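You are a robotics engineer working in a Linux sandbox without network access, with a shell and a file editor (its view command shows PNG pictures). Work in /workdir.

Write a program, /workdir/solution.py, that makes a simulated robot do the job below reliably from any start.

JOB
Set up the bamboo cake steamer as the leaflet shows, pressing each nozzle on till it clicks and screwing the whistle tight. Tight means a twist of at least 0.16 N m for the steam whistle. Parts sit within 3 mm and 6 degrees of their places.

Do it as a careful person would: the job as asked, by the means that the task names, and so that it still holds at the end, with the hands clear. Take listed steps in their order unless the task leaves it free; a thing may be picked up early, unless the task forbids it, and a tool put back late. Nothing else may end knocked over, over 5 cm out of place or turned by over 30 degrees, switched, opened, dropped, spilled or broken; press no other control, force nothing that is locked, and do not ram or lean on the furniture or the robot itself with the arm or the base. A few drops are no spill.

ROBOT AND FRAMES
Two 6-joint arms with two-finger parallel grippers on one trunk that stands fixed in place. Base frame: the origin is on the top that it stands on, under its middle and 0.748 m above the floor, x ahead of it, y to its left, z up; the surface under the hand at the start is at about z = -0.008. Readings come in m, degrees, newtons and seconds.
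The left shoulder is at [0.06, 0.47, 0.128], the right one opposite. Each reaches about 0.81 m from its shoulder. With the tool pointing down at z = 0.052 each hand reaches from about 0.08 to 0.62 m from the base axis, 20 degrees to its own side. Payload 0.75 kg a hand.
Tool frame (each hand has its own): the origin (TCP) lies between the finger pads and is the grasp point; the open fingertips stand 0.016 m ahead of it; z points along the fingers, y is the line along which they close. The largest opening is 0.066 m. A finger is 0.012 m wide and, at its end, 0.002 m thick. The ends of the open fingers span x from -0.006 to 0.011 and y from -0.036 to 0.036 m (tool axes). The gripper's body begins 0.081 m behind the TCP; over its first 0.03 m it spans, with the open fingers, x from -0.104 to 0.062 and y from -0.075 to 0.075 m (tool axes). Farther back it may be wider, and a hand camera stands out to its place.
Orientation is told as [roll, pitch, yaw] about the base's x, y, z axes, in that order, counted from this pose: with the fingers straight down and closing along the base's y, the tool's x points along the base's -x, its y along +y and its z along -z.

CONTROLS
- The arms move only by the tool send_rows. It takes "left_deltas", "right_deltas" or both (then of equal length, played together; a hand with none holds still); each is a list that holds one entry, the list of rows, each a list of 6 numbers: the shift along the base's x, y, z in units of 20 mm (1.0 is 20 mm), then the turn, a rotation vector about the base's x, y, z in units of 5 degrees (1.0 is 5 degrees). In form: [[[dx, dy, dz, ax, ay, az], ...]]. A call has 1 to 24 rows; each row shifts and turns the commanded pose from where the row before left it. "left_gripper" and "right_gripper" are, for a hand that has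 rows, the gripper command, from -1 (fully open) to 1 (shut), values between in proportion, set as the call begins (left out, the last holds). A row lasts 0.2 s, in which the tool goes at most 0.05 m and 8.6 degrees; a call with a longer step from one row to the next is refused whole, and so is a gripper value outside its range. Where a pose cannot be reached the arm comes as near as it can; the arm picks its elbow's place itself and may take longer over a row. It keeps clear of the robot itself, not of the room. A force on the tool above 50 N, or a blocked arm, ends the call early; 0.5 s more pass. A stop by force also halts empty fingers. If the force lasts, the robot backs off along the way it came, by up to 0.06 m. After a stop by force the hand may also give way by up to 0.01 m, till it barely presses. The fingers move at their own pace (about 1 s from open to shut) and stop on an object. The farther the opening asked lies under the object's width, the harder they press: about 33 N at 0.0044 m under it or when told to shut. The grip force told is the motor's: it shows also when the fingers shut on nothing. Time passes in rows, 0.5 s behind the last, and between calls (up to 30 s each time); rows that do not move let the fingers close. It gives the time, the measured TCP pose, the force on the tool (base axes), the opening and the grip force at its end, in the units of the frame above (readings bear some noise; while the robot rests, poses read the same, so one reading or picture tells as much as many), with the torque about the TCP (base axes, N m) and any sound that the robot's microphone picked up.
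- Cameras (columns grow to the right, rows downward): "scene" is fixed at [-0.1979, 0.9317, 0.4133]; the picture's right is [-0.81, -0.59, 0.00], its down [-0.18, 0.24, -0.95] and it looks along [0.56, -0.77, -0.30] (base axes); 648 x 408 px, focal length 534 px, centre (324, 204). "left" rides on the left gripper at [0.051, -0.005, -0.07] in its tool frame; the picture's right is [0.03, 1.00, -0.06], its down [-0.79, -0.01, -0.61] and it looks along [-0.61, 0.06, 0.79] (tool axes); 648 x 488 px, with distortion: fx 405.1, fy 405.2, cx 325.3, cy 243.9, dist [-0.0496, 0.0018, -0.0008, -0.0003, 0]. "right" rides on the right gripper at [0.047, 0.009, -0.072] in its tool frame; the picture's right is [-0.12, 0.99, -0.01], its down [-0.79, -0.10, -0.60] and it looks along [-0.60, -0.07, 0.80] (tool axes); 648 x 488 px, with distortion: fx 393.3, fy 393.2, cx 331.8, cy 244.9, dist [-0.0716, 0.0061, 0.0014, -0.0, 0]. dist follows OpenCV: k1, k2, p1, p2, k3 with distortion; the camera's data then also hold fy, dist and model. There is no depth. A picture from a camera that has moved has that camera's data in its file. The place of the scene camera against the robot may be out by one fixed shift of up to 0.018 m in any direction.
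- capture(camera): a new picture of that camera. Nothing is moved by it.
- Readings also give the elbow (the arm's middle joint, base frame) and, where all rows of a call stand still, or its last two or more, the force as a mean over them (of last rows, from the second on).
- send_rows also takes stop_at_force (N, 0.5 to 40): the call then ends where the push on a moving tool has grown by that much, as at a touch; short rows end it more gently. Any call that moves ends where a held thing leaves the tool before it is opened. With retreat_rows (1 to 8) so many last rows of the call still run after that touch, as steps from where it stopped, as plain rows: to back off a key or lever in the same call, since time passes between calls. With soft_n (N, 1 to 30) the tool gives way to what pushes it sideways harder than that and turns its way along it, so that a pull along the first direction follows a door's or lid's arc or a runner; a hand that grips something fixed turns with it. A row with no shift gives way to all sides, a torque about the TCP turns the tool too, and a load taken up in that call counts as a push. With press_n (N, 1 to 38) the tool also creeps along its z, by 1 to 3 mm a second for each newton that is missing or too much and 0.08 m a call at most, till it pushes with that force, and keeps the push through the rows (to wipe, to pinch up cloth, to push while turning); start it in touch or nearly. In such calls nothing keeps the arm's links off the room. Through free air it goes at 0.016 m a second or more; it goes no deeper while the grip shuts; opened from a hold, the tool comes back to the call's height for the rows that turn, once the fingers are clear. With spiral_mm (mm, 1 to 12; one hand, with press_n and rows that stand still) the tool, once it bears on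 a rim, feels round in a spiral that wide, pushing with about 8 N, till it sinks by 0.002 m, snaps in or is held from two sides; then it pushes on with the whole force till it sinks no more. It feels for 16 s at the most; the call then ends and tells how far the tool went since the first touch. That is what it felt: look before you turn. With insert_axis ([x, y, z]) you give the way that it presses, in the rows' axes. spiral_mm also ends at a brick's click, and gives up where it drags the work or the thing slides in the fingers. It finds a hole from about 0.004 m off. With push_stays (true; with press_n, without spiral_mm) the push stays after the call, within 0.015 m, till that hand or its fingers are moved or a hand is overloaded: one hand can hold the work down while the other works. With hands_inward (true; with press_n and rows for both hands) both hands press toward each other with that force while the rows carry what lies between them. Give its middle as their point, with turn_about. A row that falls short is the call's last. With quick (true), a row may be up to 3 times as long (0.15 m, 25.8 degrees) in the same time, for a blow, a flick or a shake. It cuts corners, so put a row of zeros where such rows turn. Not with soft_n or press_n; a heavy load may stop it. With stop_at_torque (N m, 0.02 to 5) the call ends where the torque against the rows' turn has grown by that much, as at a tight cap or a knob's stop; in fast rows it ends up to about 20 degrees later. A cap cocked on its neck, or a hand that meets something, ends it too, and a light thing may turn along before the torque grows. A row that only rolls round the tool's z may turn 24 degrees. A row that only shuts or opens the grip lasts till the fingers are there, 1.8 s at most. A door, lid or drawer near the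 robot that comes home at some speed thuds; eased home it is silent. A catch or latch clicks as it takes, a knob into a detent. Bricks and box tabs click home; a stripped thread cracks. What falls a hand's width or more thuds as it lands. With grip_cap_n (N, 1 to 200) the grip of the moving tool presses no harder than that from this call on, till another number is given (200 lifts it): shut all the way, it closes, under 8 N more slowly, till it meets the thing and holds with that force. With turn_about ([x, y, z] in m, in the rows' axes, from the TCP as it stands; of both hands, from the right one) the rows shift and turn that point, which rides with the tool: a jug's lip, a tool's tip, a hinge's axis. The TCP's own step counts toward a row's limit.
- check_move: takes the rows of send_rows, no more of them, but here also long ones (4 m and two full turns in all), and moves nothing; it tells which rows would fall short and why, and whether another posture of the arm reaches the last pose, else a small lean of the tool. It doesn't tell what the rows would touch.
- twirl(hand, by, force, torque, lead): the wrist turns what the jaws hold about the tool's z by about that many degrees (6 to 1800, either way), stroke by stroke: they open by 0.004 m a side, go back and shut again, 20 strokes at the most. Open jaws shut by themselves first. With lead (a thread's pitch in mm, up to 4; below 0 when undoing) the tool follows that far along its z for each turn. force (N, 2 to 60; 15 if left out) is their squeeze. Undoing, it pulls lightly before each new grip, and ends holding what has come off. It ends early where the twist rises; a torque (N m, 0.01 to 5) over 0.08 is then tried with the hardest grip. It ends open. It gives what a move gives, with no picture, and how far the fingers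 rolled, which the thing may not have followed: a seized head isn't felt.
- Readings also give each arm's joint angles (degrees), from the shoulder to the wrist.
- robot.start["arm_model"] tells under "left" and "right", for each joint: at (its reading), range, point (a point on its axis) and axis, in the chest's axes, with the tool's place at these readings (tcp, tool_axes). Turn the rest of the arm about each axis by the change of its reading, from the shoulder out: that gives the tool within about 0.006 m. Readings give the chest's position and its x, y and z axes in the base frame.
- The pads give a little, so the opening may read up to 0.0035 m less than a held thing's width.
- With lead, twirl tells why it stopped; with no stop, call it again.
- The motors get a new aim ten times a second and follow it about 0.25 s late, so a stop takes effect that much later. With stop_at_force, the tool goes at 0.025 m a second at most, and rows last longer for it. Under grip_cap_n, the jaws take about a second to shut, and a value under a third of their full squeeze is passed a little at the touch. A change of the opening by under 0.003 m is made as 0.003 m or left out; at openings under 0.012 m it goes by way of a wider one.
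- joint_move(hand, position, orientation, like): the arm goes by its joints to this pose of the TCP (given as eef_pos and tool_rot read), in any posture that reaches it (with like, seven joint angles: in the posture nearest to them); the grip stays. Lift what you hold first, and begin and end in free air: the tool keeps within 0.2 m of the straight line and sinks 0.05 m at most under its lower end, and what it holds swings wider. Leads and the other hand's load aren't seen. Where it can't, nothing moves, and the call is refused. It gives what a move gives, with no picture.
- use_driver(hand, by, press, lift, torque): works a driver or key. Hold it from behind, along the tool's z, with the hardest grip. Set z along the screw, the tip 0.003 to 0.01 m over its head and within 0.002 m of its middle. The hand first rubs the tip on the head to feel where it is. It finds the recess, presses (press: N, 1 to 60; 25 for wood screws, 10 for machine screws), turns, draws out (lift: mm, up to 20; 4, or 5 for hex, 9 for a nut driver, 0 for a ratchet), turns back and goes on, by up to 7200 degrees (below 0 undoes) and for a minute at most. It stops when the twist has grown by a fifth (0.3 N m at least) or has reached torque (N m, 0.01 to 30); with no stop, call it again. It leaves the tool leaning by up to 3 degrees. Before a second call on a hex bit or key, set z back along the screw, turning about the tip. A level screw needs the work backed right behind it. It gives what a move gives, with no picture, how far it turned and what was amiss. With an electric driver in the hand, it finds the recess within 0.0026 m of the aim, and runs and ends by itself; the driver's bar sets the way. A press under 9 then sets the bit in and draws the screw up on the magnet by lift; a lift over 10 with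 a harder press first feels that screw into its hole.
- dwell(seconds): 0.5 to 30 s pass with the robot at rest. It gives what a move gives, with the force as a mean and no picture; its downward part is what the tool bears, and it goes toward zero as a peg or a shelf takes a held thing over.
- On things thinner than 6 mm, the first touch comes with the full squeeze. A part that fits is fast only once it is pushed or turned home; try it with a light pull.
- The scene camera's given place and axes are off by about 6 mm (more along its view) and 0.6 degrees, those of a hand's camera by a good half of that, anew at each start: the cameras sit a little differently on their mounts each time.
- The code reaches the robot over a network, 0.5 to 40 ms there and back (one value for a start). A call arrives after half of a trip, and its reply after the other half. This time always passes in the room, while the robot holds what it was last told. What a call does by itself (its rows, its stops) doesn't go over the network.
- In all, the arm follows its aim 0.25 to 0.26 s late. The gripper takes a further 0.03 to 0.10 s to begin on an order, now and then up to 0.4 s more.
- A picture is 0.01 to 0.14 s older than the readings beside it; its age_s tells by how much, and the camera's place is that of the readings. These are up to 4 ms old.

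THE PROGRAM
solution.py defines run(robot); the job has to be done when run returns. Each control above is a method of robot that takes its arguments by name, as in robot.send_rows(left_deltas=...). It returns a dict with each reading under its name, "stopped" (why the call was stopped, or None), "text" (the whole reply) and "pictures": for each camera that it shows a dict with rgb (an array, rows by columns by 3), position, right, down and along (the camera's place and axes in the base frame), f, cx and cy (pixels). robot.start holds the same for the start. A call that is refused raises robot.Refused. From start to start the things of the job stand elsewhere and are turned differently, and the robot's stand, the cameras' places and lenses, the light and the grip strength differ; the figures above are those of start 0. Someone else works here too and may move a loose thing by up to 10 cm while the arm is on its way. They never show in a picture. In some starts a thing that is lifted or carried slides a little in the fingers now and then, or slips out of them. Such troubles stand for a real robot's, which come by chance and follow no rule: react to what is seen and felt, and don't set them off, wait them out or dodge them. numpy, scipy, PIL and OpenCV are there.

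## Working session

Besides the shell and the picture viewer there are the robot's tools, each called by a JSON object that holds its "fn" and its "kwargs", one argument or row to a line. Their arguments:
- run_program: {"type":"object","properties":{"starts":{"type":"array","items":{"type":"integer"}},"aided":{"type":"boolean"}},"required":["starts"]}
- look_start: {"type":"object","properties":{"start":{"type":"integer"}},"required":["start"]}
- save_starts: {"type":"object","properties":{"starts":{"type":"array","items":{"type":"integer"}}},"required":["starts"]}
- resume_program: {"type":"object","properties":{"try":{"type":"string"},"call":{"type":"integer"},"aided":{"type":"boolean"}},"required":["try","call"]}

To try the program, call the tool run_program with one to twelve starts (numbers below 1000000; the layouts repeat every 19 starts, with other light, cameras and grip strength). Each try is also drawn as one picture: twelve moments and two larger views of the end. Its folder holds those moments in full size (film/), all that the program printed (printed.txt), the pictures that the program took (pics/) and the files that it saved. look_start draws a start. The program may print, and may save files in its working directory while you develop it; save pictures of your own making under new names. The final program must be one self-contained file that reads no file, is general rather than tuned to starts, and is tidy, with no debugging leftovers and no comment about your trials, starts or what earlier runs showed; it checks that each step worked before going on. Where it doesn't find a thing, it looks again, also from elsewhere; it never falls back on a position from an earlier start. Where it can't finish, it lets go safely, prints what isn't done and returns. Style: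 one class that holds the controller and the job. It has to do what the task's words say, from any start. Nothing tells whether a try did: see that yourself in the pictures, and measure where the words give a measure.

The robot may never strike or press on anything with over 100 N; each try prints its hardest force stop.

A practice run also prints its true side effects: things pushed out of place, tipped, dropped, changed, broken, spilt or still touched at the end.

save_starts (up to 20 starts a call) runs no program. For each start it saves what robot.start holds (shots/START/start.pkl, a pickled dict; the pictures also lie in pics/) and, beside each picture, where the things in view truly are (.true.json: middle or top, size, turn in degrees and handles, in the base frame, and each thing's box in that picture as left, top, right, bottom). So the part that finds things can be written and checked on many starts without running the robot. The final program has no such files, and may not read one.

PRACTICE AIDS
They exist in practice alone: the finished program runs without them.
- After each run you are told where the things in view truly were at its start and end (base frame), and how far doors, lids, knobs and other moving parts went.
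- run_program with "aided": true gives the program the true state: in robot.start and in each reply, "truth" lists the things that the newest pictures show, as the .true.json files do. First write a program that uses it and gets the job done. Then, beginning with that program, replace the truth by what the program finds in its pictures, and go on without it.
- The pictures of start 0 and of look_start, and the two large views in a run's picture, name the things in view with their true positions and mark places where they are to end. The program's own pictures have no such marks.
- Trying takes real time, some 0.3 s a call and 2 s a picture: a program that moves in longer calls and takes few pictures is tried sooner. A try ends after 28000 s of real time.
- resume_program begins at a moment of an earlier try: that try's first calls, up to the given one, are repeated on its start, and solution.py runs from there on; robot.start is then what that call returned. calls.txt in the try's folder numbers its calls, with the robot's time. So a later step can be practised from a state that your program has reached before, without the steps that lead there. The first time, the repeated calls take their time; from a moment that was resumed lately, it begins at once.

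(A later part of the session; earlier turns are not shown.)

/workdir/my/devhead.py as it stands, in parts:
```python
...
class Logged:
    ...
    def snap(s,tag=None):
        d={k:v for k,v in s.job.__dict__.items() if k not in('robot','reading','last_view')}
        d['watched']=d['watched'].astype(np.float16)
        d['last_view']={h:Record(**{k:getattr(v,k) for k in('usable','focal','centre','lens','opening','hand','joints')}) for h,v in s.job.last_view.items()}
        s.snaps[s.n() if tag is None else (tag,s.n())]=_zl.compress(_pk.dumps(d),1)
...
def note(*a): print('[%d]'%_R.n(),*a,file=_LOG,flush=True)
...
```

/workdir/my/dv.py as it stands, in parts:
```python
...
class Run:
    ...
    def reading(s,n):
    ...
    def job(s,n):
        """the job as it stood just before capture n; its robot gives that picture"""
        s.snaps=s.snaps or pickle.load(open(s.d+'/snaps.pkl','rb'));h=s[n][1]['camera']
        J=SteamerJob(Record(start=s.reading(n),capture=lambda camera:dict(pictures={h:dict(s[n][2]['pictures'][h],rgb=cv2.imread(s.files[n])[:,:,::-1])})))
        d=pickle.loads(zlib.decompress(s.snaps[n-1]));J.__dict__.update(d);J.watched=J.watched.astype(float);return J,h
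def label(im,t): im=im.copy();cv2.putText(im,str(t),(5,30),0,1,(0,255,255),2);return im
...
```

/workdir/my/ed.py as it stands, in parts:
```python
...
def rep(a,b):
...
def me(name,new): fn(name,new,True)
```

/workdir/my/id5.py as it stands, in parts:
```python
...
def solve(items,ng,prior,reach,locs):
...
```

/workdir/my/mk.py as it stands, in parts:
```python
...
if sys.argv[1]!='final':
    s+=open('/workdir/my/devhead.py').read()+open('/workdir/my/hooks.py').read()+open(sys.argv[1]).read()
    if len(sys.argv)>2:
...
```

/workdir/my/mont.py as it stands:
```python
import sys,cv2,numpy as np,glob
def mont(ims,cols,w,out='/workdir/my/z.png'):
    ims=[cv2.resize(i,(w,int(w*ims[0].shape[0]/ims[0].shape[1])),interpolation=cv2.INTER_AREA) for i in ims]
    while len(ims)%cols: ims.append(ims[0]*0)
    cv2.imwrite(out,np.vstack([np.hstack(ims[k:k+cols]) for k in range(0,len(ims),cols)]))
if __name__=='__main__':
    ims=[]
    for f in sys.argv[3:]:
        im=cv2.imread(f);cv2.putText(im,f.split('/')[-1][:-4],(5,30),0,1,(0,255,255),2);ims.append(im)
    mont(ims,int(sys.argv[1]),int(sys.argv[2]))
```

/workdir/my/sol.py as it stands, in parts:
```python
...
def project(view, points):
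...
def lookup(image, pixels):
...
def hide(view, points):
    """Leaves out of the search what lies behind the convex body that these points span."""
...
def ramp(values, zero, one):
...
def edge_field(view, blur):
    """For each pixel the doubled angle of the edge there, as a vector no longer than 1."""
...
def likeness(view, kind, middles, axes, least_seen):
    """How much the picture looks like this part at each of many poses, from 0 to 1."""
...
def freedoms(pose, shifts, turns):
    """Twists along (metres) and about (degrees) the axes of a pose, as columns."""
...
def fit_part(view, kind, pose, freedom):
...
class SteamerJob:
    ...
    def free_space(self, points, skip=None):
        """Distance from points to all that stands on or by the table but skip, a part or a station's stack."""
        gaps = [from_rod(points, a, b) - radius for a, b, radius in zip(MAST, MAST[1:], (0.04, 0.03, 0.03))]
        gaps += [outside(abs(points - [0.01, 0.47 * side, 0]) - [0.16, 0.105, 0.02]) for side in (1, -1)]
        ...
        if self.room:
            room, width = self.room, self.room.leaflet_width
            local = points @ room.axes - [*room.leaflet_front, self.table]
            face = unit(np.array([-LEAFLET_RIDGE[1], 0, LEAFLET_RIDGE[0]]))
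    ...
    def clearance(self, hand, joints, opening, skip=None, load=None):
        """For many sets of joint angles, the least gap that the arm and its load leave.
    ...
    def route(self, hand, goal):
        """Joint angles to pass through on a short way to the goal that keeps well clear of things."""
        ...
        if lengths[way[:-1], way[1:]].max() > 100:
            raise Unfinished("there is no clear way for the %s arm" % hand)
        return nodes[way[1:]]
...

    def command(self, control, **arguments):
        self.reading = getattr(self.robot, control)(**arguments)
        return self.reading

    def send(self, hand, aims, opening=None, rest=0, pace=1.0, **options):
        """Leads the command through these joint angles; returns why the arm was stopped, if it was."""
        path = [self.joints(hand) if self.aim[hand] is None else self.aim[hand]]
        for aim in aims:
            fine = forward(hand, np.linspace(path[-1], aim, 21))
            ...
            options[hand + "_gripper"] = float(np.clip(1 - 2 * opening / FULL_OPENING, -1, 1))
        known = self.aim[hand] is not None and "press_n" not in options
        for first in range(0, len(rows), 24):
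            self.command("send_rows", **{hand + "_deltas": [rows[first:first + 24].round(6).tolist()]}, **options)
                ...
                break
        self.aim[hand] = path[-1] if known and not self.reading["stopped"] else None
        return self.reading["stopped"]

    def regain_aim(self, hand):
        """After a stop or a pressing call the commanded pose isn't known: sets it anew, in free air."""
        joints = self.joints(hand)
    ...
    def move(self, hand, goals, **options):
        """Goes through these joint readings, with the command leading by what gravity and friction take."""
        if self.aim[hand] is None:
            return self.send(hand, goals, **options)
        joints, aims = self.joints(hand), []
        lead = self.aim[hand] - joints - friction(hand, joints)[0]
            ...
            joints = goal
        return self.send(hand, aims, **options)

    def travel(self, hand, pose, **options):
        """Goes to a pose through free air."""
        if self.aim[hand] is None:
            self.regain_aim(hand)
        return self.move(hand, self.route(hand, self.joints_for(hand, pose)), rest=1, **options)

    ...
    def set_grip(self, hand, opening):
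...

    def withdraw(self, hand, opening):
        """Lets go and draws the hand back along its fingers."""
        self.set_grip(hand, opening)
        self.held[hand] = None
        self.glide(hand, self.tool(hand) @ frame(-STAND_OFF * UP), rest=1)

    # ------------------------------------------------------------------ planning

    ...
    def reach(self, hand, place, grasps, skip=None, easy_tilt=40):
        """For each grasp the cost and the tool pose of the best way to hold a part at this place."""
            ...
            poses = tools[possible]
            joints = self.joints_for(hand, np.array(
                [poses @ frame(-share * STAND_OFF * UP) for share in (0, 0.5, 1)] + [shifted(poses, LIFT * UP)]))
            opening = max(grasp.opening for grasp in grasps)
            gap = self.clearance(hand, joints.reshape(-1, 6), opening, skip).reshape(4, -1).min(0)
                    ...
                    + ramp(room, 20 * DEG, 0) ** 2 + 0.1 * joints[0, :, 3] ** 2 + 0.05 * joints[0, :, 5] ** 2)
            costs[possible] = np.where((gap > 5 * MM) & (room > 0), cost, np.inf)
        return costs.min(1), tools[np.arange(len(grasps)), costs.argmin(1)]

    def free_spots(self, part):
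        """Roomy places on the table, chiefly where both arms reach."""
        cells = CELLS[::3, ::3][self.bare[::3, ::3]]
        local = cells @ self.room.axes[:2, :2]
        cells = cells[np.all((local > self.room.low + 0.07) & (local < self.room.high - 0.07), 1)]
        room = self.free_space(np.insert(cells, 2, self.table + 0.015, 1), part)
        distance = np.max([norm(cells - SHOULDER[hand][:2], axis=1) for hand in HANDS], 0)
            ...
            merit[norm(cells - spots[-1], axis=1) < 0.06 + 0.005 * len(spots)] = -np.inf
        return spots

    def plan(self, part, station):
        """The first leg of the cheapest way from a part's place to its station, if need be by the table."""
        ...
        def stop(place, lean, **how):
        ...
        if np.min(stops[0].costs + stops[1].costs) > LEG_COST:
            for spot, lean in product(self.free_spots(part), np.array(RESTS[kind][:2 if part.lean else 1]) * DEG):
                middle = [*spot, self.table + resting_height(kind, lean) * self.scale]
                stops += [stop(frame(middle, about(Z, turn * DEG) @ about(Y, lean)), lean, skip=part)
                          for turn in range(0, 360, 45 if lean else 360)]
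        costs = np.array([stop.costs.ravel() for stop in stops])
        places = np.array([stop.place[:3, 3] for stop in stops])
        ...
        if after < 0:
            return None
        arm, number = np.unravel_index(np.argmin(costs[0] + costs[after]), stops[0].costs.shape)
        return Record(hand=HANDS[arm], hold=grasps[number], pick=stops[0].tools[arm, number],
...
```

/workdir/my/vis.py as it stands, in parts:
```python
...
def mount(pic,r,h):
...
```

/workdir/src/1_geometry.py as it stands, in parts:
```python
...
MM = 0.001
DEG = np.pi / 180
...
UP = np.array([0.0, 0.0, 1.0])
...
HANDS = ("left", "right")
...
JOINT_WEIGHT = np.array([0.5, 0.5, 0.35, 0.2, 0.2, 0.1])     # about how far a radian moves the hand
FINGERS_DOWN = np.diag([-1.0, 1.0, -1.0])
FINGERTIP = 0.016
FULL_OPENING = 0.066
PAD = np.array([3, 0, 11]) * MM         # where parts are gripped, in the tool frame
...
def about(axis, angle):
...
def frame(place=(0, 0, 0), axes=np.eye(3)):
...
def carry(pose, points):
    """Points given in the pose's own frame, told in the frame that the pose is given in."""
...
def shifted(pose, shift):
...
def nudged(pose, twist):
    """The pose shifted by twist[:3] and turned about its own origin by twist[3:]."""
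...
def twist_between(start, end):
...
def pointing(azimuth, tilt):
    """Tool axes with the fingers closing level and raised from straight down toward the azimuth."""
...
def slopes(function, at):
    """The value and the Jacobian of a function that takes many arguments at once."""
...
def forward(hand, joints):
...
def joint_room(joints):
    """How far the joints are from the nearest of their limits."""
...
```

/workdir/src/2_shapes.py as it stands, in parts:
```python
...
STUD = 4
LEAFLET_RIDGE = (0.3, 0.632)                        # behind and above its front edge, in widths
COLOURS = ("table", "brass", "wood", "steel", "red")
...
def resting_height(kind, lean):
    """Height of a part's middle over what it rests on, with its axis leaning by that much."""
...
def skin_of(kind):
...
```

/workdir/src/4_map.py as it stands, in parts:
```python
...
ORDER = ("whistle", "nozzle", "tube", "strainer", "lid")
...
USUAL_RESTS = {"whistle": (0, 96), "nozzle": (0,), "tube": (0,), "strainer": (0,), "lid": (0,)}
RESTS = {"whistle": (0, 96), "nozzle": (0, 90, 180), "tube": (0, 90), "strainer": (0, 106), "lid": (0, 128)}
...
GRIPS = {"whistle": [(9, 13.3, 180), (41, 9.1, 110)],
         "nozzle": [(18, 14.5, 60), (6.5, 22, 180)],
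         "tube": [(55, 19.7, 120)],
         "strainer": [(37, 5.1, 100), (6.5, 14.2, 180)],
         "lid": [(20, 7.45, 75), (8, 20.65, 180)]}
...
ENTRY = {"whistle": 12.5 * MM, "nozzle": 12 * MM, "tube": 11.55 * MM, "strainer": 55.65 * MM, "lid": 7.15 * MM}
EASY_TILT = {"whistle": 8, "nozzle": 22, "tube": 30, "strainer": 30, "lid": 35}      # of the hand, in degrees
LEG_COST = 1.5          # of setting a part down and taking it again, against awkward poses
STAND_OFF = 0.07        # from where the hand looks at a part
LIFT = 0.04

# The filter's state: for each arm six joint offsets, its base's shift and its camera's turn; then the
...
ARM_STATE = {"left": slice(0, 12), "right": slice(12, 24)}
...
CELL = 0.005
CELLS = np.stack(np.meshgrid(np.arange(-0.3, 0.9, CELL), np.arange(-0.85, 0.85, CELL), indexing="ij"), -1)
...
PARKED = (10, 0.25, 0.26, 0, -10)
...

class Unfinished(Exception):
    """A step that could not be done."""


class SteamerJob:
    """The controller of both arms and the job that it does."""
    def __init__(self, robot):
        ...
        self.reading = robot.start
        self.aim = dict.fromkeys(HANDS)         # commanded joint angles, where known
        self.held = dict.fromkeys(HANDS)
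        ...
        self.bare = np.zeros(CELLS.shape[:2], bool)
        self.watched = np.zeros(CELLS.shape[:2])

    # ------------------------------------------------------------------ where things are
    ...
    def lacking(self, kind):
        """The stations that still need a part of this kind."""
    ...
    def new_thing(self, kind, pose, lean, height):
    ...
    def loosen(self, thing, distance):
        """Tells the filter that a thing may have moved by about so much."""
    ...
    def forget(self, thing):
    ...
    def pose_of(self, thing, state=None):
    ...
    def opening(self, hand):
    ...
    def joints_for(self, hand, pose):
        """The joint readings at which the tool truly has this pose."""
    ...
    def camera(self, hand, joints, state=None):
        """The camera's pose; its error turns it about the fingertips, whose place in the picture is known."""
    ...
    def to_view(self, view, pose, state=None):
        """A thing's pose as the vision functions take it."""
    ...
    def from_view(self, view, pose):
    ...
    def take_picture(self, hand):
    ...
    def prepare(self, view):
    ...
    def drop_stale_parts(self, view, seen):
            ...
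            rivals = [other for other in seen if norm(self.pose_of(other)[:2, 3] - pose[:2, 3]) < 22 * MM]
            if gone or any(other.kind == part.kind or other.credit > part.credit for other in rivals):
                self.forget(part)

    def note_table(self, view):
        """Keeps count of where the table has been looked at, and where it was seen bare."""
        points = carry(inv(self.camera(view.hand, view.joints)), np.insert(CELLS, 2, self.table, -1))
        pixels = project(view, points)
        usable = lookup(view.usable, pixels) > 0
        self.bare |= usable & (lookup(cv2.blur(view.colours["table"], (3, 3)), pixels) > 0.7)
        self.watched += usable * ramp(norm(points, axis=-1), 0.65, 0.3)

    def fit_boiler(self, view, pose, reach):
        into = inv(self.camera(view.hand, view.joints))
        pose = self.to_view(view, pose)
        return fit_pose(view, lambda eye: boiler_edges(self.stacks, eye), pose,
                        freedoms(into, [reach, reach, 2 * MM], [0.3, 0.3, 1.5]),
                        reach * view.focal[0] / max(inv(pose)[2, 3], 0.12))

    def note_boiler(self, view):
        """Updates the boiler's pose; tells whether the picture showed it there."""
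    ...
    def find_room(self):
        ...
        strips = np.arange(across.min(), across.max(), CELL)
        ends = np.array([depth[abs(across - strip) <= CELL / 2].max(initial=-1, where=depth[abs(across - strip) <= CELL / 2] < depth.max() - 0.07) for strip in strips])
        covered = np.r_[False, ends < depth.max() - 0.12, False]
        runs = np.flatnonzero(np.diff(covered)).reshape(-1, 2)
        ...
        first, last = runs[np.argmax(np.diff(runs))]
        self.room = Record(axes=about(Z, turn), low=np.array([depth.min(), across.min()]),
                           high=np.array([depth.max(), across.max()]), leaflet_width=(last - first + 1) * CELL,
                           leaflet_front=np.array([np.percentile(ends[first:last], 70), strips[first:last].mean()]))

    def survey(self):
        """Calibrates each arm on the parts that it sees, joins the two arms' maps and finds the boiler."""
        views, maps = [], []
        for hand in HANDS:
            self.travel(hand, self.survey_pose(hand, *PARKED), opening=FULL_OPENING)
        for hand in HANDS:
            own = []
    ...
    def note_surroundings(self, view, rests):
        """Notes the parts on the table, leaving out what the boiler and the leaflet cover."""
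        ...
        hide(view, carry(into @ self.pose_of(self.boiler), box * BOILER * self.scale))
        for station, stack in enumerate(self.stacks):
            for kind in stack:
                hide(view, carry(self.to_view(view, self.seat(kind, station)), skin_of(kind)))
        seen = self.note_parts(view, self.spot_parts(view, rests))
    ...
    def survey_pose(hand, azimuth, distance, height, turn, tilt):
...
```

View /workdir/my/z.png

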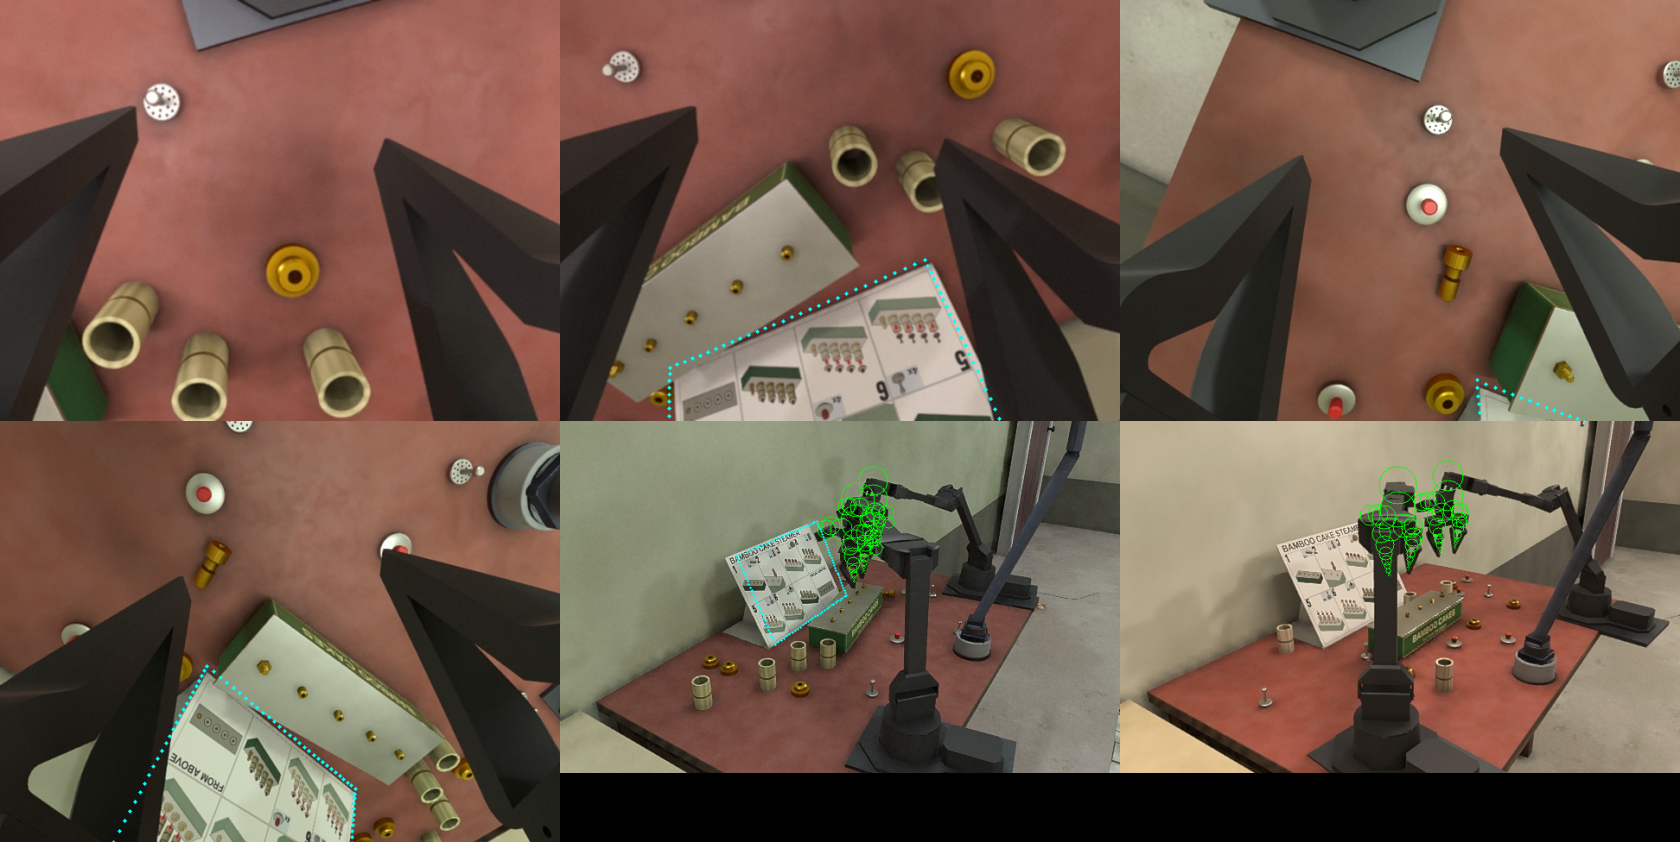

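```bash
cd /workdir && cp -r src my/src_a && python - <<'E'
import sys;sys.path.insert(0,'my')
from ed import *
rep('LEAFLET_RIDGE = (0.3, 0.632)  ','LEAFLET_RIDGE = (0.345, 0.61) ')
rep('''FINGERS_DOWN = np.diag''','''STIFFNESS = np.array([43, 265, 227, 10, 37, 10])             # N m for each radian
FINGERS_DOWN = np.diag''')
rep('''STAND_OFF = 0.07        # from where the hand looks at a part
LIFT = 0.04
''','''# The way back from a grip, in the tool frame, to where the camera has the whole part in view.
STAND_OFF = frame([[0, 0, -0.03], [0.018, 0, -0.07]])
LIFT = 0.04
TIGHT = 0.27            # N m as read; the wrist's friction takes a part of it
HARDEST_PUSH = 40       # N
''')
rep('''class Unfinished(Exception):
    """A step that could not be done."""
''','''class Setback(Exception):
    """A step went wrong and may be tried again."""
''')
rep('raise Unfinished("there is no clear','raise Setback("there is no clear')
rep('''        self.watched = np.zeros(CELLS.shape[:2])
''','''        self.unseen = np.ones(CELLS.shape[:2])  # how likely a part lies there unnoticed
        self.sounds = []
        self.setbacks = 0                       # since the last part was fitted
        self.random = np.random.default_rng(0)
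''')
me('note_table','''
    def note_table(self, view):
        """Notes where the table has been looked at, and where it was seen bare."""
        points = carry(inv(self.camera(view.hand, view.joints)), np.insert(CELLS, 2, self.table, -1))
        pixels = project(view, points)
        usable = lookup(view.usable, pixels) > 0
        bare = usable & (lookup(cv2.blur(view.colours["table"], (3, 3)), pixels) > 0.7)
        self.bare |= bare
        self.unseen *= 1 - usable * ramp(norm(points, axis=-1), 0.65, 0.3) * np.where(bare, 0.95, 0.3)

    def miss(self, place):
        """Notes that a part has gone from about this place."""
        self.unseen += 0.3 + 10 * np.exp(-np.sum((CELLS - place[:2]) ** 2, -1) / 0.12 ** 2)
''')
rep('''            if gone or any(other.kind == part.kind or other.credit > part.credit for other in rivals):
''','''            if gone and part.credit > 1:
                self.miss(pose[:3, 3])
            if gone or any(other.kind == part.kind or other.credit > part.credit for other in rivals):
''')
rep('''        ends = np.array([depth[abs(across - strip) <= CELL / 2].max(initial=-1, where=depth[abs(across - strip) <= CELL / 2] < depth.max() - 0.07) for strip in strips])
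''','''        in_front = depth < depth.max() - 0.07
        ends = np.array([depth[in_front & (abs(across - strip) <= CELL / 2)].max(initial=-1) for strip in strips])
''')
rep('''        self.room = Record(axes=about(Z, turn), low=np.array([depth.min(), across.min()]),
                           high=np.array([depth.max(), across.max()]), leaflet_width=(last - first + 1) * CELL,
                           leaflet_front=np.array([np.percentile(ends[first:last], 70), strips[first:last].mean()]))
''','''        front = about(Z, turn) @ [np.percentile(ends[first:last], 70), strips[first:last].mean(), self.table]
        self.room = Record(axes=about(Z, turn), low=np.array([depth.min(), across.min()]),
                           high=np.array([depth.max(), across.max()]), leaflet=frame(front, about(Z, turn)),
                           leaflet_width=(last - first + 1) * CELL)

    def from_edge(self, points):
        """How far within the table's outline points lie."""
        local = points[..., :2] @ self.room.axes[:2, :2]
        return np.minimum(local - self.room.low, self.room.high - local).min(-1)
''')
rep('local = points @ room.axes - [*room.leaflet_front, self.table]','local = carry(inv(room.leaflet), points)')
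rep('''        local = cells @ self.room.axes[:2, :2]
        cells = cells[np.all((local > self.room.low + 0.07) & (local < self.room.high - 0.07), 1)]
''','''        cells = cells[self.from_edge(cells) > 0.07]
''')
rep('''        for station, stack in enumerate(self.stacks):
            for kind in stack:
                hide(view,''','''        sheet = np.array([[LEAFLET_RIDGE[0] * up, side, LEAFLET_RIDGE[1] * up]
                          for up, side in product(np.linspace(0.04, 1, 8), np.linspace(-0.48, 0.48, 12))])
        hide(view, carry(into @ self.room.leaflet, sheet * self.room.leaflet_width))
        for station, stack in enumerate(self.stacks):
            for kind in stack:
                hide(view,''')
me('command','''
    def command(self, control, **arguments):
        self.reading = getattr(self.robot, control)(**arguments)
        if self.reading.get("heard"):
            self.sounds.append(str(self.reading["heard"]))
''')
rep('''"""Leads the command through these joint angles; returns why the arm was stopped, if it was."""
        path = [self.joints(hand) if self.aim[hand] is None else self.aim[hand]]
''','''"""Leads the command through these joint angles."""
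        path = [self.aim[hand]]
''')
rep('''        known = self.aim[hand] is not None and "press_n" not in options
''','')
rep('''        self.aim[hand] = path[-1] if known and not self.reading["stopped"] else None
        return self.reading["stopped"]
''','''        self.aim[hand], stopped = path[-1], self.reading["stopped"]
        if stopped:
            self.regain_aim(hand)
        self.check_load(hand)
        if stopped:
            raise Setback("the %s arm was stopped: %s" % (hand, stopped))

    def check_load(self, hand):
        """Notices fingers that have closed further, on a narrower place of the part or on nothing."""
        load = self.held[hand]
        if load and self.opening(hand) < load.width - 4.5 * MM:
            self.command("dwell", seconds=1.0)
            load.width = self.opening(hand) + MM
            if load.width < 3.5 * MM:
                self.held[hand] = None
                self.miss(self.tool(hand)[:3, 3])
                raise Setback("the %s slipped out of the fingers" % load.kind)
''')
rep('''"""After a stop or a pressing call the commanded pose isn't known: sets it anew, in free air."""''','''"""At first and after a stop the commanded pose isn't known: sets it anew."""''')
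rep('''        if self.aim[hand] is None:
            return self.send(hand, goals, **options)
''','')
rep('''        return self.send(hand, aims, **options)''','''        self.send(hand, aims, **options)''')
me('travel','''
    def travel(self, hand, pose, **options):
        """Goes to a pose through free air."""
        self.move(hand, self.route(hand, self.joints_for(hand, pose)), rest=1, **options)
''')
rep('''        for hand in HANDS:
            self.travel(hand, self.survey_pose(hand, *PARKED), opening''','''        for hand in HANDS:
            self.regain_aim(hand)
            self.travel(hand, self.survey_pose(hand, *PARKED), opening''')
rep('# commanded joint angles, where known','# commanded joint angles')
me('glide','''
    def glide(self, hand, *poses, **options):
        """Goes through poses nearby, slowly and in straight lines."""
        path = [self.tool(hand)]
        for pose in poses:
            twist = twist_between(path[-1], pose)
            shares = np.linspace(0, 1, int(max(norm(twist[:3]) / 0.015, norm(twist[3:]) / (7 * DEG))) + 2)[1:]
            path.extend(nudged(path[-1], shares[:, None] * twist))
        self.move(hand, self.joints_for(hand, np.array(path[1:])), **options)
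''')
me('settle','''
    def settle(self, hand, pose, tolerance):
        """Glides to a pose, and corrects if the pads miss it sideways by more than so much."""
        for _ in range(3):
            self.glide(hand, pose)
            miss = (carry(pose, PAD) - carry(self.tool(hand), PAD))[0]
            if norm(miss[:2]) < tolerance and miss[2] > -2 * MM:
                break
            pose = shifted(pose, -max(miss[2], 0) * UP)
''')
me('withdraw','''
    def withdraw(self, hand, opening):
        """Lets go and draws the hand back."""
        self.held[hand] = None
        self.set_grip(hand, opening)
        self.glide(hand, *self.tool(hand) @ STAND_OFF, rest=1)
''')
rep('''            joints = self.joints_for(hand, np.array(
                [poses @ frame(-share * STAND_OFF * UP) for share in (0, 0.5, 1)] + [shifted(poses, LIFT * UP)]))
''','''            joints = self.joints_for(hand, np.array([poses, *poses @ STAND_OFF[:, None], shifted(poses, LIFT * UP)]))
''')
rep('''            costs[possible] = np.where((gap''','''            cost += self.random.uniform(0, 0.15 * self.setbacks, len(cost))
            costs[possible] = np.where((gap''')
rep('''            return None
        arm, number''','''            raise Setback("no arm can take the %s where it lies" % kind)
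        arm, number''')
E
cat > src/7_job.py <<'E'

    def vantage(self, target, distance, hands=HANDS):
        """A hand and a pose from which its camera looks steeply down on the target, ahead of the fingers."""
        axes = pointing(np.arange(0, 360, 30)[:, None] * DEG, np.arange(-30, 50, 15) * DEG).reshape(-1, 3, 3)
        ray = about(Y, -24 * DEG) @ UP
        choices = []
        for hand in hands:
            poses = frame(target, axes) @ frame(-self.mount[hand][:3, 3] - distance * ray)
            joints = self.joints_for(hand, poses)
            fine = (joint_room(joints) > 2 * DEG) & (self.clearance(hand, joints, FULL_OPENING) > 0.02)
            sight = target - (axes @ ray)[:, None] * np.linspace(0.05, distance, 12)[:, None]
            costs = ((axes @ ray)[:, 2] + np.any(self.free_space(sight) < 0, 1) + self.random.uniform(0, 0.15, len(axes))
                     + 0.2 * norm((joints - self.joints(hand)) * JOINT_WEIGHT, axis=1))
            choices += [(cost, hand, pose) for cost, pose in zip(costs[fine], poses[fine])]
        return min(choices, key=lambda choice: choice[0])[1:] if choices else (None, None)

    # ------------------------------------------------------------------ searching

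    def look(self, hand, rests=USUAL_RESTS):
        """Takes a picture and notes all that it shows."""
        view = self.take_picture(hand)
        self.prepare(view)
        drift = np.arange(ARM_STATE[hand].start, ARM_STATE[hand].start + 6)
        self.spread[drift, drift] += (0.04 * DEG) ** 2
        view.load_seen = self.held[hand] and self.note_load(view, self.held[hand])
        view.boiler_seen = self.note_boiler(view)
        view.parts = self.note_surroundings(view, {kind: rests[kind] for kind in rests if self.lacking(kind)})
        self.note_table(view)
        return view

    def look_at(self, target, distance, rests=USUAL_RESTS):
        """Looks at a place with whichever hand sees it best; gives nothing if neither can."""
        hand, pose = self.vantage(target, distance)
        if hand is None:
            return None
        self.park(HANDS[hand == "left"])
        self.travel(hand, pose, opening=FULL_OPENING)
        return self.look(hand, rests)

    def search(self, kind):
        """Looks over the likeliest places for missing parts; longer if none of this kind is known."""
        places = np.insert(CELLS, 2, self.table + 0.01, -1)
        for count in range(30):
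            missing = {other: RESTS[other] for other in ORDER if len(self.parts(other)) < len(self.lacking(other))}
            if not missing:
                return
            open_table = (self.from_edge(places) > 0) & (self.free_space(places) > 5 * MM)
            chances = cv2.GaussianBlur(self.unseen * open_table, (0, 0), 0.04 / CELL)
            if self.parts(kind) and (count >= 4 or chances.max() < 0.5):
                return
            target = places.reshape(-1, 3)[np.argmax(chances * open_table)]
            self.look_at(target, self.random.uniform(0.28, 0.36), {**USUAL_RESTS, **missing})
            self.unseen[norm(places - target, axis=-1) < 0.06] *= 0.5
        if not self.parts(kind):
            raise Setback("no %s is to be seen" % kind)

    # ------------------------------------------------------------------ handling

    def note_load(self, view, load):
        """Measures how the part sits in the fingers; tells whether it was seen there."""
        tool = self.tool(view.hand, view.joints)
        slips = np.array(list(product(np.arange(-9, 9.1, 1.5) * MM, [0], np.arange(-9, 15.1, 1.5) * MM,
                                      [0], np.arange(-20, 21, 4) * DEG, [0])))
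        poses = self.to_view(view, tool @ nudged(frame(PAD), slips) @ frame(-PAD) @ load.grasp)
        field, view.field = view.field, edge_field(view, 3.5)
        scores = likeness(view, load.kind, poses[:, :3, 3], poses[:, :3, 2], 0.2)
        best = np.argmax(scores - 2 * norm(slips[:, :3], axis=1) - 0.2 * abs(slips[:, 4]))
        freedom = freedoms(self.to_view(view, tool), [2 * MM, 0.7 * MM, 2 * MM], [0.7, 3, 0.7])
        kept, slid = (fit_part(view, load.kind, pose, freedom)
                      for pose in (self.to_view(view, tool @ load.grasp), poses[best]))
        fit = slid if slid.merit > kept.merit + 0.04 else kept
        view.field, view.load_merit = field, fit.merit
        hide(view, carry(fit.pose, 1.08 * skin_of(load.kind)))
        if fit.merit > 0.35:
            load.grasp = inv(tool) @ self.from_view(view, fit.pose)
        return fit.merit > 0.35

    def park(self, hand):
        pose = self.survey_pose(hand, *PARKED)
        if norm(self.tool(hand)[:3, 3] - pose[:3, 3]) > 0.05:
            self.travel(hand, pose)

    def push(self, hand):
        return self.reading[hand + "_contact_force"][2]

    def pick(self, part, leg):
        """Looks at the part from close by, takes it and lifts it."""
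        hand, hold, planned = leg.hand, leg.hold, self.pose_of(part)
        self.park(HANDS[hand == "left"])
        self.travel(hand, leg.pick @ STAND_OFF[1], opening=max(hold.opening, 0.05))
        self.loosen(part, 3 * MM)
        view = self.look(hand, {**USUAL_RESTS, part.kind: RESTS[part.kind]} if part.lean else USUAL_RESTS)
        if not any(part is seen for seen in view.parts):
            part.credit -= 0.8
            self.miss(planned[:3, 3])
            raise Setback("the %s isn't where it was" % part.kind)
        place = self.pose_of(part)
        if np.sin(part.lean) < 0.01:
            place[:3, :3] = planned[:3, :3]
        pose = place @ inv(planned) @ leg.pick
        if self.clearance(hand, self.joints_for(hand, pose[None]), hold.opening, part)[0] < 2 * MM:
            raise Setback("something stands too close to the %s" % part.kind)
        self.glide(hand, pose @ STAND_OFF[0], opening=hold.opening)
        self.glide(hand, pose @ frame(-7 * MM * UP))
        self.settle(hand, pose, 1.8 * MM)
        self.set_grip(hand, 0)
        if not -4.5 * MM < self.opening(hand) - hold.width < 2 * MM:
            self.withdraw(hand, hold.opening)
            self.loosen(part, 0.01)
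            raise Setback("the fingers missed the %s" % part.kind)
        self.forget(part)
        hold.grasp = shifted(hold.grasp, (inv(self.tool(hand)) @ pose @ hold.grasp - hold.grasp)[:3, 3] * [1, 0, 1])
        self.held[hand] = hold
        self.glide(hand, shifted(self.tool(hand), LIFT * UP))

    def bring(self, hand, place, **how):
        """Carries the held part to over a place and looks at both."""
        costs, tools = self.reach(hand, place, [self.held[hand]], **how)
        if not np.isfinite(costs[0]):
            raise Setback("the %s can't be put there as it is held" % self.held[hand].kind)
        self.travel(hand, shifted(tools[0], LIFT * UP))
        self.glide(hand, shifted(tools[0], 22 * MM * UP), rest=1)
        return self.look(hand)

    def lower(self, hand, place, entry, depth):
        """Lowers the held part to a place, or so much deeper, till it touches; returns its height over the place."""
        load = self.tool(hand) @ self.held[hand].grasp
        turn = Rotation.align_vectors(place[:3, 2], load[:3, 2])[0].as_matrix()
        pose = frame(place[:3, 3], turn @ load[:3, :3]) @ inv(self.held[hand].grasp)
        free = []
        for rise in (9 * MM, 2.5 * MM):
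            self.settle(hand, shifted(pose, (entry + rise) * UP), 1.2 * MM + rise / 4)
            free.append(self.push(hand))
        height = self.tool(hand)[2, 3] - pose[2, 3]
        for _ in range(12):
            step = 5 * MM if entry - height < 6 * MM or height < 12 * MM else 15 * MM
            self.glide(hand, shifted(pose, max(height - step, -depth - MM) * UP))
            height = self.tool(hand)[2, 3] - pose[2, 3]
            if height < 0.5 * MM - depth or self.push(hand) > min(np.mean(free), 3) + 5:
                break
        return height

    def put_down(self, hand, place, lean):
        """Sets the held part on the table and returns it as a loose part."""
        hold = self.held[hand]
        self.bring(hand, place)
        if self.free_space(place[None, :3, 3])[0] < 0.03:
            raise Setback("something has come to where the %s was to be set down" % hold.kind)
        self.lower(hand, place, 0, 4 * MM)
        self.withdraw(hand, hold.opening)
        part = self.new_thing(hold.kind, place, lean, resting_height(hold.kind, lean))
        self.loose.append(part)
        if not any(part is seen for seen in self.look(hand, {**USUAL_RESTS, hold.kind: RESTS[hold.kind]}).parts):
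            self.miss(place[:3, 3])
            raise Setback("the %s didn't stay as it was set down" % hold.kind)
        return part

    def free_hand(self, hand):
        """Sets whatever the hand holds on a free place of the table, upright if it can."""
        hold, here = self.held[hand], self.tool(hand)[:3, 3]
        choices = [(self.reach(hand, place, [hold])[0][0] + 5 * lean + 3 * norm(place[:3, 3] - here), place, lean)
                   for place, lean in self.resting_places(hold.kind, RESTS[hold.kind])]
        self.put_down(hand, *min(choices, key=lambda choice: choice[0])[1:])

    # ------------------------------------------------------------------ fitting

    def press(self, hand):
        """Pushes straight down, harder and harder; tells whether a click was heard."""
        eased = self.aim[hand] - self.joints(hand)
        _, lever = slopes(lambda joints: carry(forward(hand, joints), PAD)[:, 0], self.joints(hand))
        give = lever.T / STIFFNESS[:, None]
        start = carry(self.tool(hand), PAD)[0]
        for _ in range(10):
            if self.clicked() or self.push(hand) > HARDEST_PUSH - 2:
                break
            drift = (carry(self.tool(hand), PAD)[0] - start) * [1, 1, 0]
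            force = min(9, HARDEST_PUSH + 1 - self.push(hand)) * UP + 0.5 * np.linalg.solve(lever @ give, drift)
            self.send(hand, [self.aim[hand] - give @ force], rest=2)
        self.send(hand, [self.joints(hand) + eased - 6 * give[:, 2] * -1], rest=1)
        return self.clicked()

    def clicked(self):
        return any("snap" in sound or "click" in sound for sound in self.sounds)

    def fit(self, hand, station):
        """Puts the held part in its place at a station."""
        hold, kind = self.held[hand], self.held[hand].kind
        for _ in range(3):
            entry = ENTRY[kind] * self.scale
            view = self.bring(hand, shifted(self.seat(kind, station), entry * UP), skip=self.stacks[station],
                              easy_tilt=EASY_TILT[kind])
            if not view.boiler_seen or not view.load_seen:
                raise Setback("the %s and the boiler can't both be made out" % kind)
            self.sounds = []
            if self.insert(hand, self.seat(kind, station), entry):
                break
            self.glide(hand, shifted(self.tool(hand), (entry + 5 * MM) * UP))
        else:
            raise Setback("the %s doesn't go home" % kind)
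        self.withdraw(hand, hold.width + 5 * MM if kind == "strainer" else hold.opening)
        self.stacks[station].append(kind)
        self.in_place(self.look(hand), station)

    def insert(self, hand, seat, entry):
        """Lowers the held part into its seat and fastens it; tells whether it went home."""
        kind = self.held[hand].kind
        if kind == "strainer":
            drop = entry - GRIPS[kind][0][0] * MM * self.scale
            return self.lower(hand, seat, entry, -drop) < drop + 6 * MM
        height = self.lower(hand, seat, entry, 2 * MM)
        if kind == "whistle":
            return height < entry - 4.5 * MM and self.screw(hand)
        if kind == "nozzle":
            return self.press(hand)
        return height < 3 * MM

    def in_place(self, view, station):
        """Whether the picture shows the station's last part where it belongs."""
        kind = self.stacks[station][-1]
        seat = self.to_view(view, self.seat(kind, station))
        fit = fit_part(view, kind, seat, freedoms(seat, [2 * MM] * 3, [3, 3, 0]))
        error = twist_between(self.seat(kind, station), self.from_view(view, fit.pose))
        view.check = (fit.merit, fit.quality, error)
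        return fit.merit > 0.4 and norm(error[:3]) < 3 * MM and norm(error[3:5]) < 6 * DEG

    def supply(self, kind):
        """Fetches a part of this kind and fits it. Parts go to stations in their order from right to left."""
        self.search(kind)
        stations = sorted(self.lacking(kind), key=lambda station: self.seat(kind, station)[1, 3])
        parts = sorted(self.parts(kind)[:len(stations)], key=lambda part: self.pose_of(part)[1, 3])
        end = 0 if self.pose_of(parts[0])[1, 3] < 0 else -1
        part, station = parts[end], stations[end]
        for _ in range(6):
            leg = self.plan(part, station)
            self.pick(part, leg)
            if not leg.by_way_of:
                return self.fit(leg.hand, station)
            part = self.put_down(leg.hand, leg.by_way_of.place, leg.by_way_of.lean)
        raise Setback("the %s can't be brought to its place" % kind)

    def assemble(self):
        for kind in ORDER:
            while self.lacking(kind):
                try:
                    for hand in HANDS:
                        if self.held[hand]:
                            self.free_hand(hand)
                    self.supply(kind)
                    self.setbacks = 0
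                except Setback as setback:
                    self.setbacks += 1
                    print("trying again:", setback)
                    if self.setbacks > 5:
                        raise
E
python - <<'E'
import sys;sys.path.insert(0,'my')
from ed import *
rep('''    def free_spots(self, part):
        """Roomy places on the table, chiefly where both arms reach."""''','''    def resting_places(self, kind, leans, skip=None):
        """Poses, each with its lean, for a part at roomy spots of the table, chiefly where both arms reach."""''')
rep('self.table + 0.015, 1), part)','self.table + 0.015, 1), skip)')
rep('''        return spots
''','''        return [(frame([*spot, self.table + resting_height(kind, lean * DEG) * self.scale],
                       about(Z, turn * DEG) @ about(Y, lean * DEG)), lean * DEG)
                for spot, lean in product(spots, leans) for turn in range(0, 360, 45 if lean % 180 else 360)]
''')
rep('''            for spot, lean in product(self.free_spots(part), np.array(RESTS[kind][:2 if part.lean else 1]) * DEG):
                middle = [*spot, self.table + resting_height(kind, lean) * self.scale]
                stops += [stop(frame(middle, about(Z, turn * DEG) @ about(Y, lean)), lean, skip=part)
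                          for turn in range(0, 360, 45 if lean else 360)]
''','''            places = self.resting_places(kind, RESTS[kind][:2 if part.lean else 1], part)
            stops += [stop(place, lean, skip=part) for place, lean in places]
''')
rep('eased - 6 * give[:, 2] * -1]','eased + 6 * give[:, 2]]')
s=open('my/devhead.py').read().replace("'watched'","'unseen'").replace('J.watched','J.unseen');open('my/devhead.py','w').write(s)
s=open('my/dv.py').read().replace('J.watched','J.unseen');open('my/dv.py','w').write(s)
E
cat > my/hooks.py <<'E'
def hook(name,after):
    f=getattr(SteamerJob,name)
    def w(J,*a,**k):
        pre=after(J,*a,**k);next(pre);r=f(J,*a,**k)
        try: pre.send(r)
        except StopIteration: pass
        return r
    setattr(SteamerJob,name,w)
_U=np.repeat([MM,DEG],3)
def _plan(J,part,st):
    t=_tm.time();r=yield
    note('PLAN',part.kind,(J.state[part.slot]*[1000,1000,1/DEG]).astype(int),round(part.lean/DEG),'st',st,r.hand[0],'tilt %.0f'%(np.arccos(-r.pick[2,2].clip(-1,1))/DEG),*(('via',(r.by_way_of.place[:2,3]*1000).astype(int),round(r.by_way_of.lean/DEG)) if r.by_way_of else ()))
def _note_load(J,v,load):
    g=load.grasp;r=yield;note(' load m%.2f'%v.load_merit,twist_between(g,load.grasp)/_U,'w %.1f/%.1f'%(v.opening*1000,load.width*1000),'tilt %.0f'%(np.arccos(-J.tool(v.hand)[2,2].clip(-1,1))/DEG))
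def _look(J,h,*a,**k):
    b=J.state[J.boiler.slot];v=yield;note('  look',h[0],(J.state[J.boiler.slot]-b)*[1000,1000,1/DEG] if v.boiler_seen else '-',' '.join(p.kind[:3] for p in v.parts),[len(J.parts(k))-len(J.lacking(k)) for k in ORDER])
def _command(J,c,**k):
    yield;r=J.reading
    if r['stopped'] or r.get('heard'): note(' EVENT',r['stopped'],r.get('heard'))
def _lower(J,h,*a):
    r=yield;note(' lower %.1f F'%(r*1000),J.reading[h+'_contact_force'])
def _in_place(J,v,st):
    r=yield;note(' check',J.stacks[st][-1],r,'m%.2f q%.2f'%v.check[:2],v.check[2]/_U)
def _supply(J,k):
    _R.snap('supply');yield
def _fit(J,*a):
    _R.snap('fit');yield
for _n in'plan note_load look command lower in_place supply fit'.split(): hook(_n,globals()['_'+_n])
_si=Setback.__init__
def _init(s,*a): note('SETBACK',*a);_si(s,*a)
Setback.__init__=_init
def txt(J):
    t=[l for l in J.reading['text'].split('\n') if not l.startswith(('left_','right_','chest','time_s','truth'))];note('TEXT',' | '.join(t)[:700])
E
cat > my/m7.py <<'E'
def screw(J,h):
    _R.snap('screw');raise ValueError
SteamerJob.screw=screw
def main(J):
    J.survey();J.assemble()
E
python my/mk.py my/m7.py
```

```text
(no output)
```

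{"fn": "run_program", "kwargs": {
  "starts": [8,4],
  "aided": true
}}

```text
start 8: the program ran to its end; ended at 163 s after 106 calls; force stops 0; side effects: putu whistle is still touched; picture: runs/015_start8/film.png
truly, at the start (base frame, m): cake boiler middle [0.394, 0.003, 0.039], turned -89.0 degrees; bamboo tube middle [0.36, 0.238, 0.027], turned 29.0 degrees; bamboo tube middle [0.566, 0.527, 0.027], turned 40.0 degrees; tube strainer middle [0.056, -0.09, 0.014], turned 112.0 degrees; tube lid middle [0.543, -0.337, 0.006], turned 25.0 degrees; bamboo tube middle [0.462, 0.394, 0.027], turned 115.0 degrees; tube strainer middle [0.199, 0.322, 0.014], turned 155.0 degrees; tube lid middle [0.22, 0.035, 0.006], turned 116.0 degrees; bamboo tube middle [0.429, 0.283, 0.027], turned -83.0 degrees; tube strainer middle [0.198, -0.332, 0.014], turned 179.0 degrees; steam nozzle middle [0.372, 0.385, 0.004], turned -108.0 degrees; steam nozzle middle [0.658, 0.374, 0.004], turned -113.0 degrees; steam nozzle middle [0.593, 0.38, 0.004], turned 3.0 degrees; steam whistle middle [0.354, -0.258, 0.004], turned 7.0 degrees; leaflet middle [0.612, 0.02, 0.121], turned -99.0 degrees
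truly, at the end (base frame, m): cake boiler middle [0.394, 0.004, 0.039], turned -89.0 degrees; bamboo tube middle [0.36, 0.238, 0.027], turned 29.0 degrees; tube strainer middle [0.155, 0.104, 0.014], turned -103.0 degrees; tube lid middle [0.179, -0.082, 0.006], turned -149.0 degrees; bamboo tube middle [0.566, 0.527, 0.027], turned 40.0 degrees; tube strainer middle [0.056, -0.09, 0.014], turned 112.0 degrees; tube lid middle [0.543, -0.337, 0.006], turned 25.0 degrees; bamboo tube middle [0.462, 0.394, 0.027], turned 115.0 degrees; tube strainer middle [0.199, 0.322, 0.014], turned 155.0 degrees; tube lid middle [0.22, 0.035, 0.006], turned 116.0 degrees; bamboo tube middle [0.429, 0.283, 0.027], turned -83.0 degrees; tube strainer middle [0.198, -0.332, 0.014], turned 179.0 degrees; tube lid middle [0.285, -0.313, 0.006], turned -31.0 degrees; steam nozzle middle [0.372, 0.385, 0.004], turned -108.0 degrees; steam nozzle middle [0.658, 0.374, 0.004], turned -113.0 degrees; steam nozzle middle [0.593, 0.38, 0.004], turned 3.0 degrees
ine 1424, in assemble
    self.supply(kind)
    ~~~~~~~~~~~^^^^^^
  File "solution.py", line 1468, in w
    pre=after(J,*a,**k);next(pre);r=f(J,*a,**k)
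                                    ~^^^^^^^^^^
  File "solution.py", line 1413, in supply
    return self.fit(leg.hand, station)
           ~~~~~~~~^^^^^^^^^^^^^^^^^^^
  File "solution.py", line 1468, in w
    pre=after(J,*a,**k);next(pre);r=f(J,*a,**k)
                                    ~^^^^^^^^^^
  File "solution.py", line 1371, in fit
    if self.insert(hand, self.seat(kind, station), entry):
       ~~~~~~~~~~~^^^^^^^^^^^^^^^^^^^^^^^^^^^^^^^^^^^^^^^
  File "solution.py", line 1388, in insert
    return height < entry - 4.5 * MM and self.screw(hand)
                                         ~~~~~~~~~~^^^^^^
  File "solution.py", line 1499, in screw
    _R.snap('screw');raise ValueError
                     ^^^^^^^^^^^^^^^^
ValueError

calls 106 cpu 42

start 4: the program ran to its end; ended at 137 s after 95 calls; force stops 0; side effects: putu whistle is still touched; picture: runs/015_start4/film.png
truly, at the start (base frame, m): cake boiler middle [0.404, -0.13, 0.039], turned 88.0 degrees; bamboo tube middle [0.204, -0.283, 0.028], turned -169.0 degrees; tube lid middle [0.382, -0.38, 0.009], turned 67.0 degrees; bamboo tube middle [0.201, 0.361, 0.028], turned -49.0 degrees; tube strainer middle [0.283, 0.373, 0.016], turned 164.0 degrees; tube lid middle [0.286, -0.354, 0.009], turned 172.0 degrees; bamboo tube middle [0.363, 0.183, 0.028], turned 137.0 degrees; tube strainer middle [0.279, 0.294, 0.016], turned 97.0 degrees; tube lid middle [0.485, -0.356, 0.009], turned 132.0 degrees; bamboo tube middle [0.602, -0.473, 0.028], turned -47.0 degrees; tube strainer middle [0.652, -0.321, 0.016], turned 146.0 degrees; tube lid middle [0.065, -0.321, 0.009], turned 67.0 degrees; steam nozzle middle [0.477, 0.292, 0.007], turned 161.0 degrees; steam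 nozzle middle [0.239, 0.134, 0.007], turned 37.0 degrees; steam nozzle middle [0.122, 0.062, 0.007], turned -139.0 degrees; steam whistle middle [0.536, 0.369, 0.007], turned -169.0 degrees
truly, at the end (base frame, m): cake boiler middle [0.404, -0.13, 0.039], turned 88.0 degrees; bamboo tube middle [0.204, -0.283, 0.028], turned -169.0 degrees; tube strainer middle [0.26, -0.135, 0.016], turned 148.0 degrees; tube lid middle [0.382, -0.38, 0.009], turned 67.0 degrees; bamboo tube middle [0.201, 0.361, 0.028], turned -49.0 degrees; tube strainer middle [0.283, 0.373, 0.016], turned 164.0 degrees; tube lid middle [0.286, -0.354, 0.009], turned 172.0 degrees; bamboo tube middle [0.363, 0.183, 0.028], turned 137.0 degrees; tube strainer middle [0.279, 0.294, 0.016], turned 97.0 degrees; bamboo tube middle [0.602, -0.473, 0.028], turned -47.0 degrees; tube strainer middle [0.652, -0.321, 0.016], turned 146.0 degrees; tube lid middle [0.065, -0.321, 0.009], turned 67.0 degrees; steam nozzle middle [0.477, 0.292, 0.007], turned 161.0 degrees; steam nozzle middle [0.348, -0.513, 0.007], turned 22.0 degrees; steam nozzle middle [0.239, 0.134, 0.007], turned 37.0 degrees; steam nozzle middle [0.122, 0.062, 0.007], turned -139.0 degrees
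ine 1424, in assemble
    self.supply(kind)
    ~~~~~~~~~~~^^^^^^
  File "solution.py", line 1468, in w
    pre=after(J,*a,**k);next(pre);r=f(J,*a,**k)
                                    ~^^^^^^^^^^
  File "solution.py", line 1413, in supply
    return self.fit(leg.hand, station)
           ~~~~~~~~^^^^^^^^^^^^^^^^^^^
  File "solution.py", line 1468, in w
    pre=after(J,*a,**k);next(pre);r=f(J,*a,**k)
                                    ~^^^^^^^^^^
  File "solution.py", line 1371, in fit
    if self.insert(hand, self.seat(kind, station), entry):
       ~~~~~~~~~~~^^^^^^^^^^^^^^^^^^^^^^^^^^^^^^^^^^^^^^^
  File "solution.py", line 1388, in insert
    return height < entry - 4.5 * MM and self.screw(hand)
                                         ~~~~~~~~~~^^^^^^
  File "solution.py", line 1499, in screw
    _R.snap('screw');raise ValueError
                     ^^^^^^^^^^^^^^^^
ValueError

calls 95 cpu 84
```

```bash
cd /workdir && cut -c1-420 runs/015*/dev.txt
```

```text
[58] PLAN whistle [ 531  369 -169] 96 st 4 l tilt 41 via [285  50] 0
[60]   look l - whi [0, 0, 0, 0, 0]
[68]  load m0.61 [ 5.8 -0.1 -7.5  0.1 13.2  0.1] w 16.7/17.8 tilt 55
[68]   look l -  [-1, 0, 0, 0, 0]
[75]  lower 18.6 F [0.1, -0.7, 19.5]
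[78]   look l - noz whi [0, 0, 0, 0, 0]
[78] PLAN whistle [280  52  -1] 0 st 4 l tilt 5
[80]   look l [-0.   0.1  0. ] whi [0, 0, 0, 0, 0]
[88]  load m0.63 [ 0.7  0.3 -0.8  1.   0.1 -0.1] w 25.2/26.0 tilt 5
[88]   look l [ 0.1  0.  -0. ]  [-1, 0, 0, 0, 0]
[95]  lower 4.9 F [-7.1, 11.0, 7.9]
[58] PLAN whistle [ 355 -257    6] 96 st 4 r tilt 1 via [ 105 -204] 96
[60]   look r - noz whi [0, 0, 0, 0, 0]
[68]  load m0.66 [-0.1  0.  -0.6  0.   0.9  0.2] w 18.3/19.5 tilt 1
[68]   look r -  [-1, 0, 0, 0, 0]
[71]  lower 0.5 F [-0.4, -2.7, 14.7]
[74]   look r - whi [0, 0, 0, 0, 0]
[74] PLAN whistle [ 105 -205    1] 96 st 4 r tilt 46 via [ 105 -204] 0
[77]   look r - whi str [0, 0, 0, 0, 0]
[85]  load m0.77 [ 2.2 -0.2 -3.5 -0.1  0.4 -0.1] w 18.2/19.5 tilt 49
[85]   look r - str [-1, 0, 0, 0, 0]
[88]  lower 3.7 F [7.0, -0.9, 20.3]
[91]   look r - whi str [0, 0, 0, 0, 0]
[91] PLAN whistle [ 105 -204    0] 0 st 4 r tilt 0
[93]   look r - whi lid [0, 0, 0, 0, 0]
[101]  load m0.65 [ 0.6 -0.  -0.5  0.1 -0.2  0. ] w 27.3/28.5 tilt 0
[101]   look r [-0.1 -0.   0. ] noz [-1, 0, 0, 0, 0]
[106]  lower 5.3 F [-2.4, -2.7, 15.8]
```

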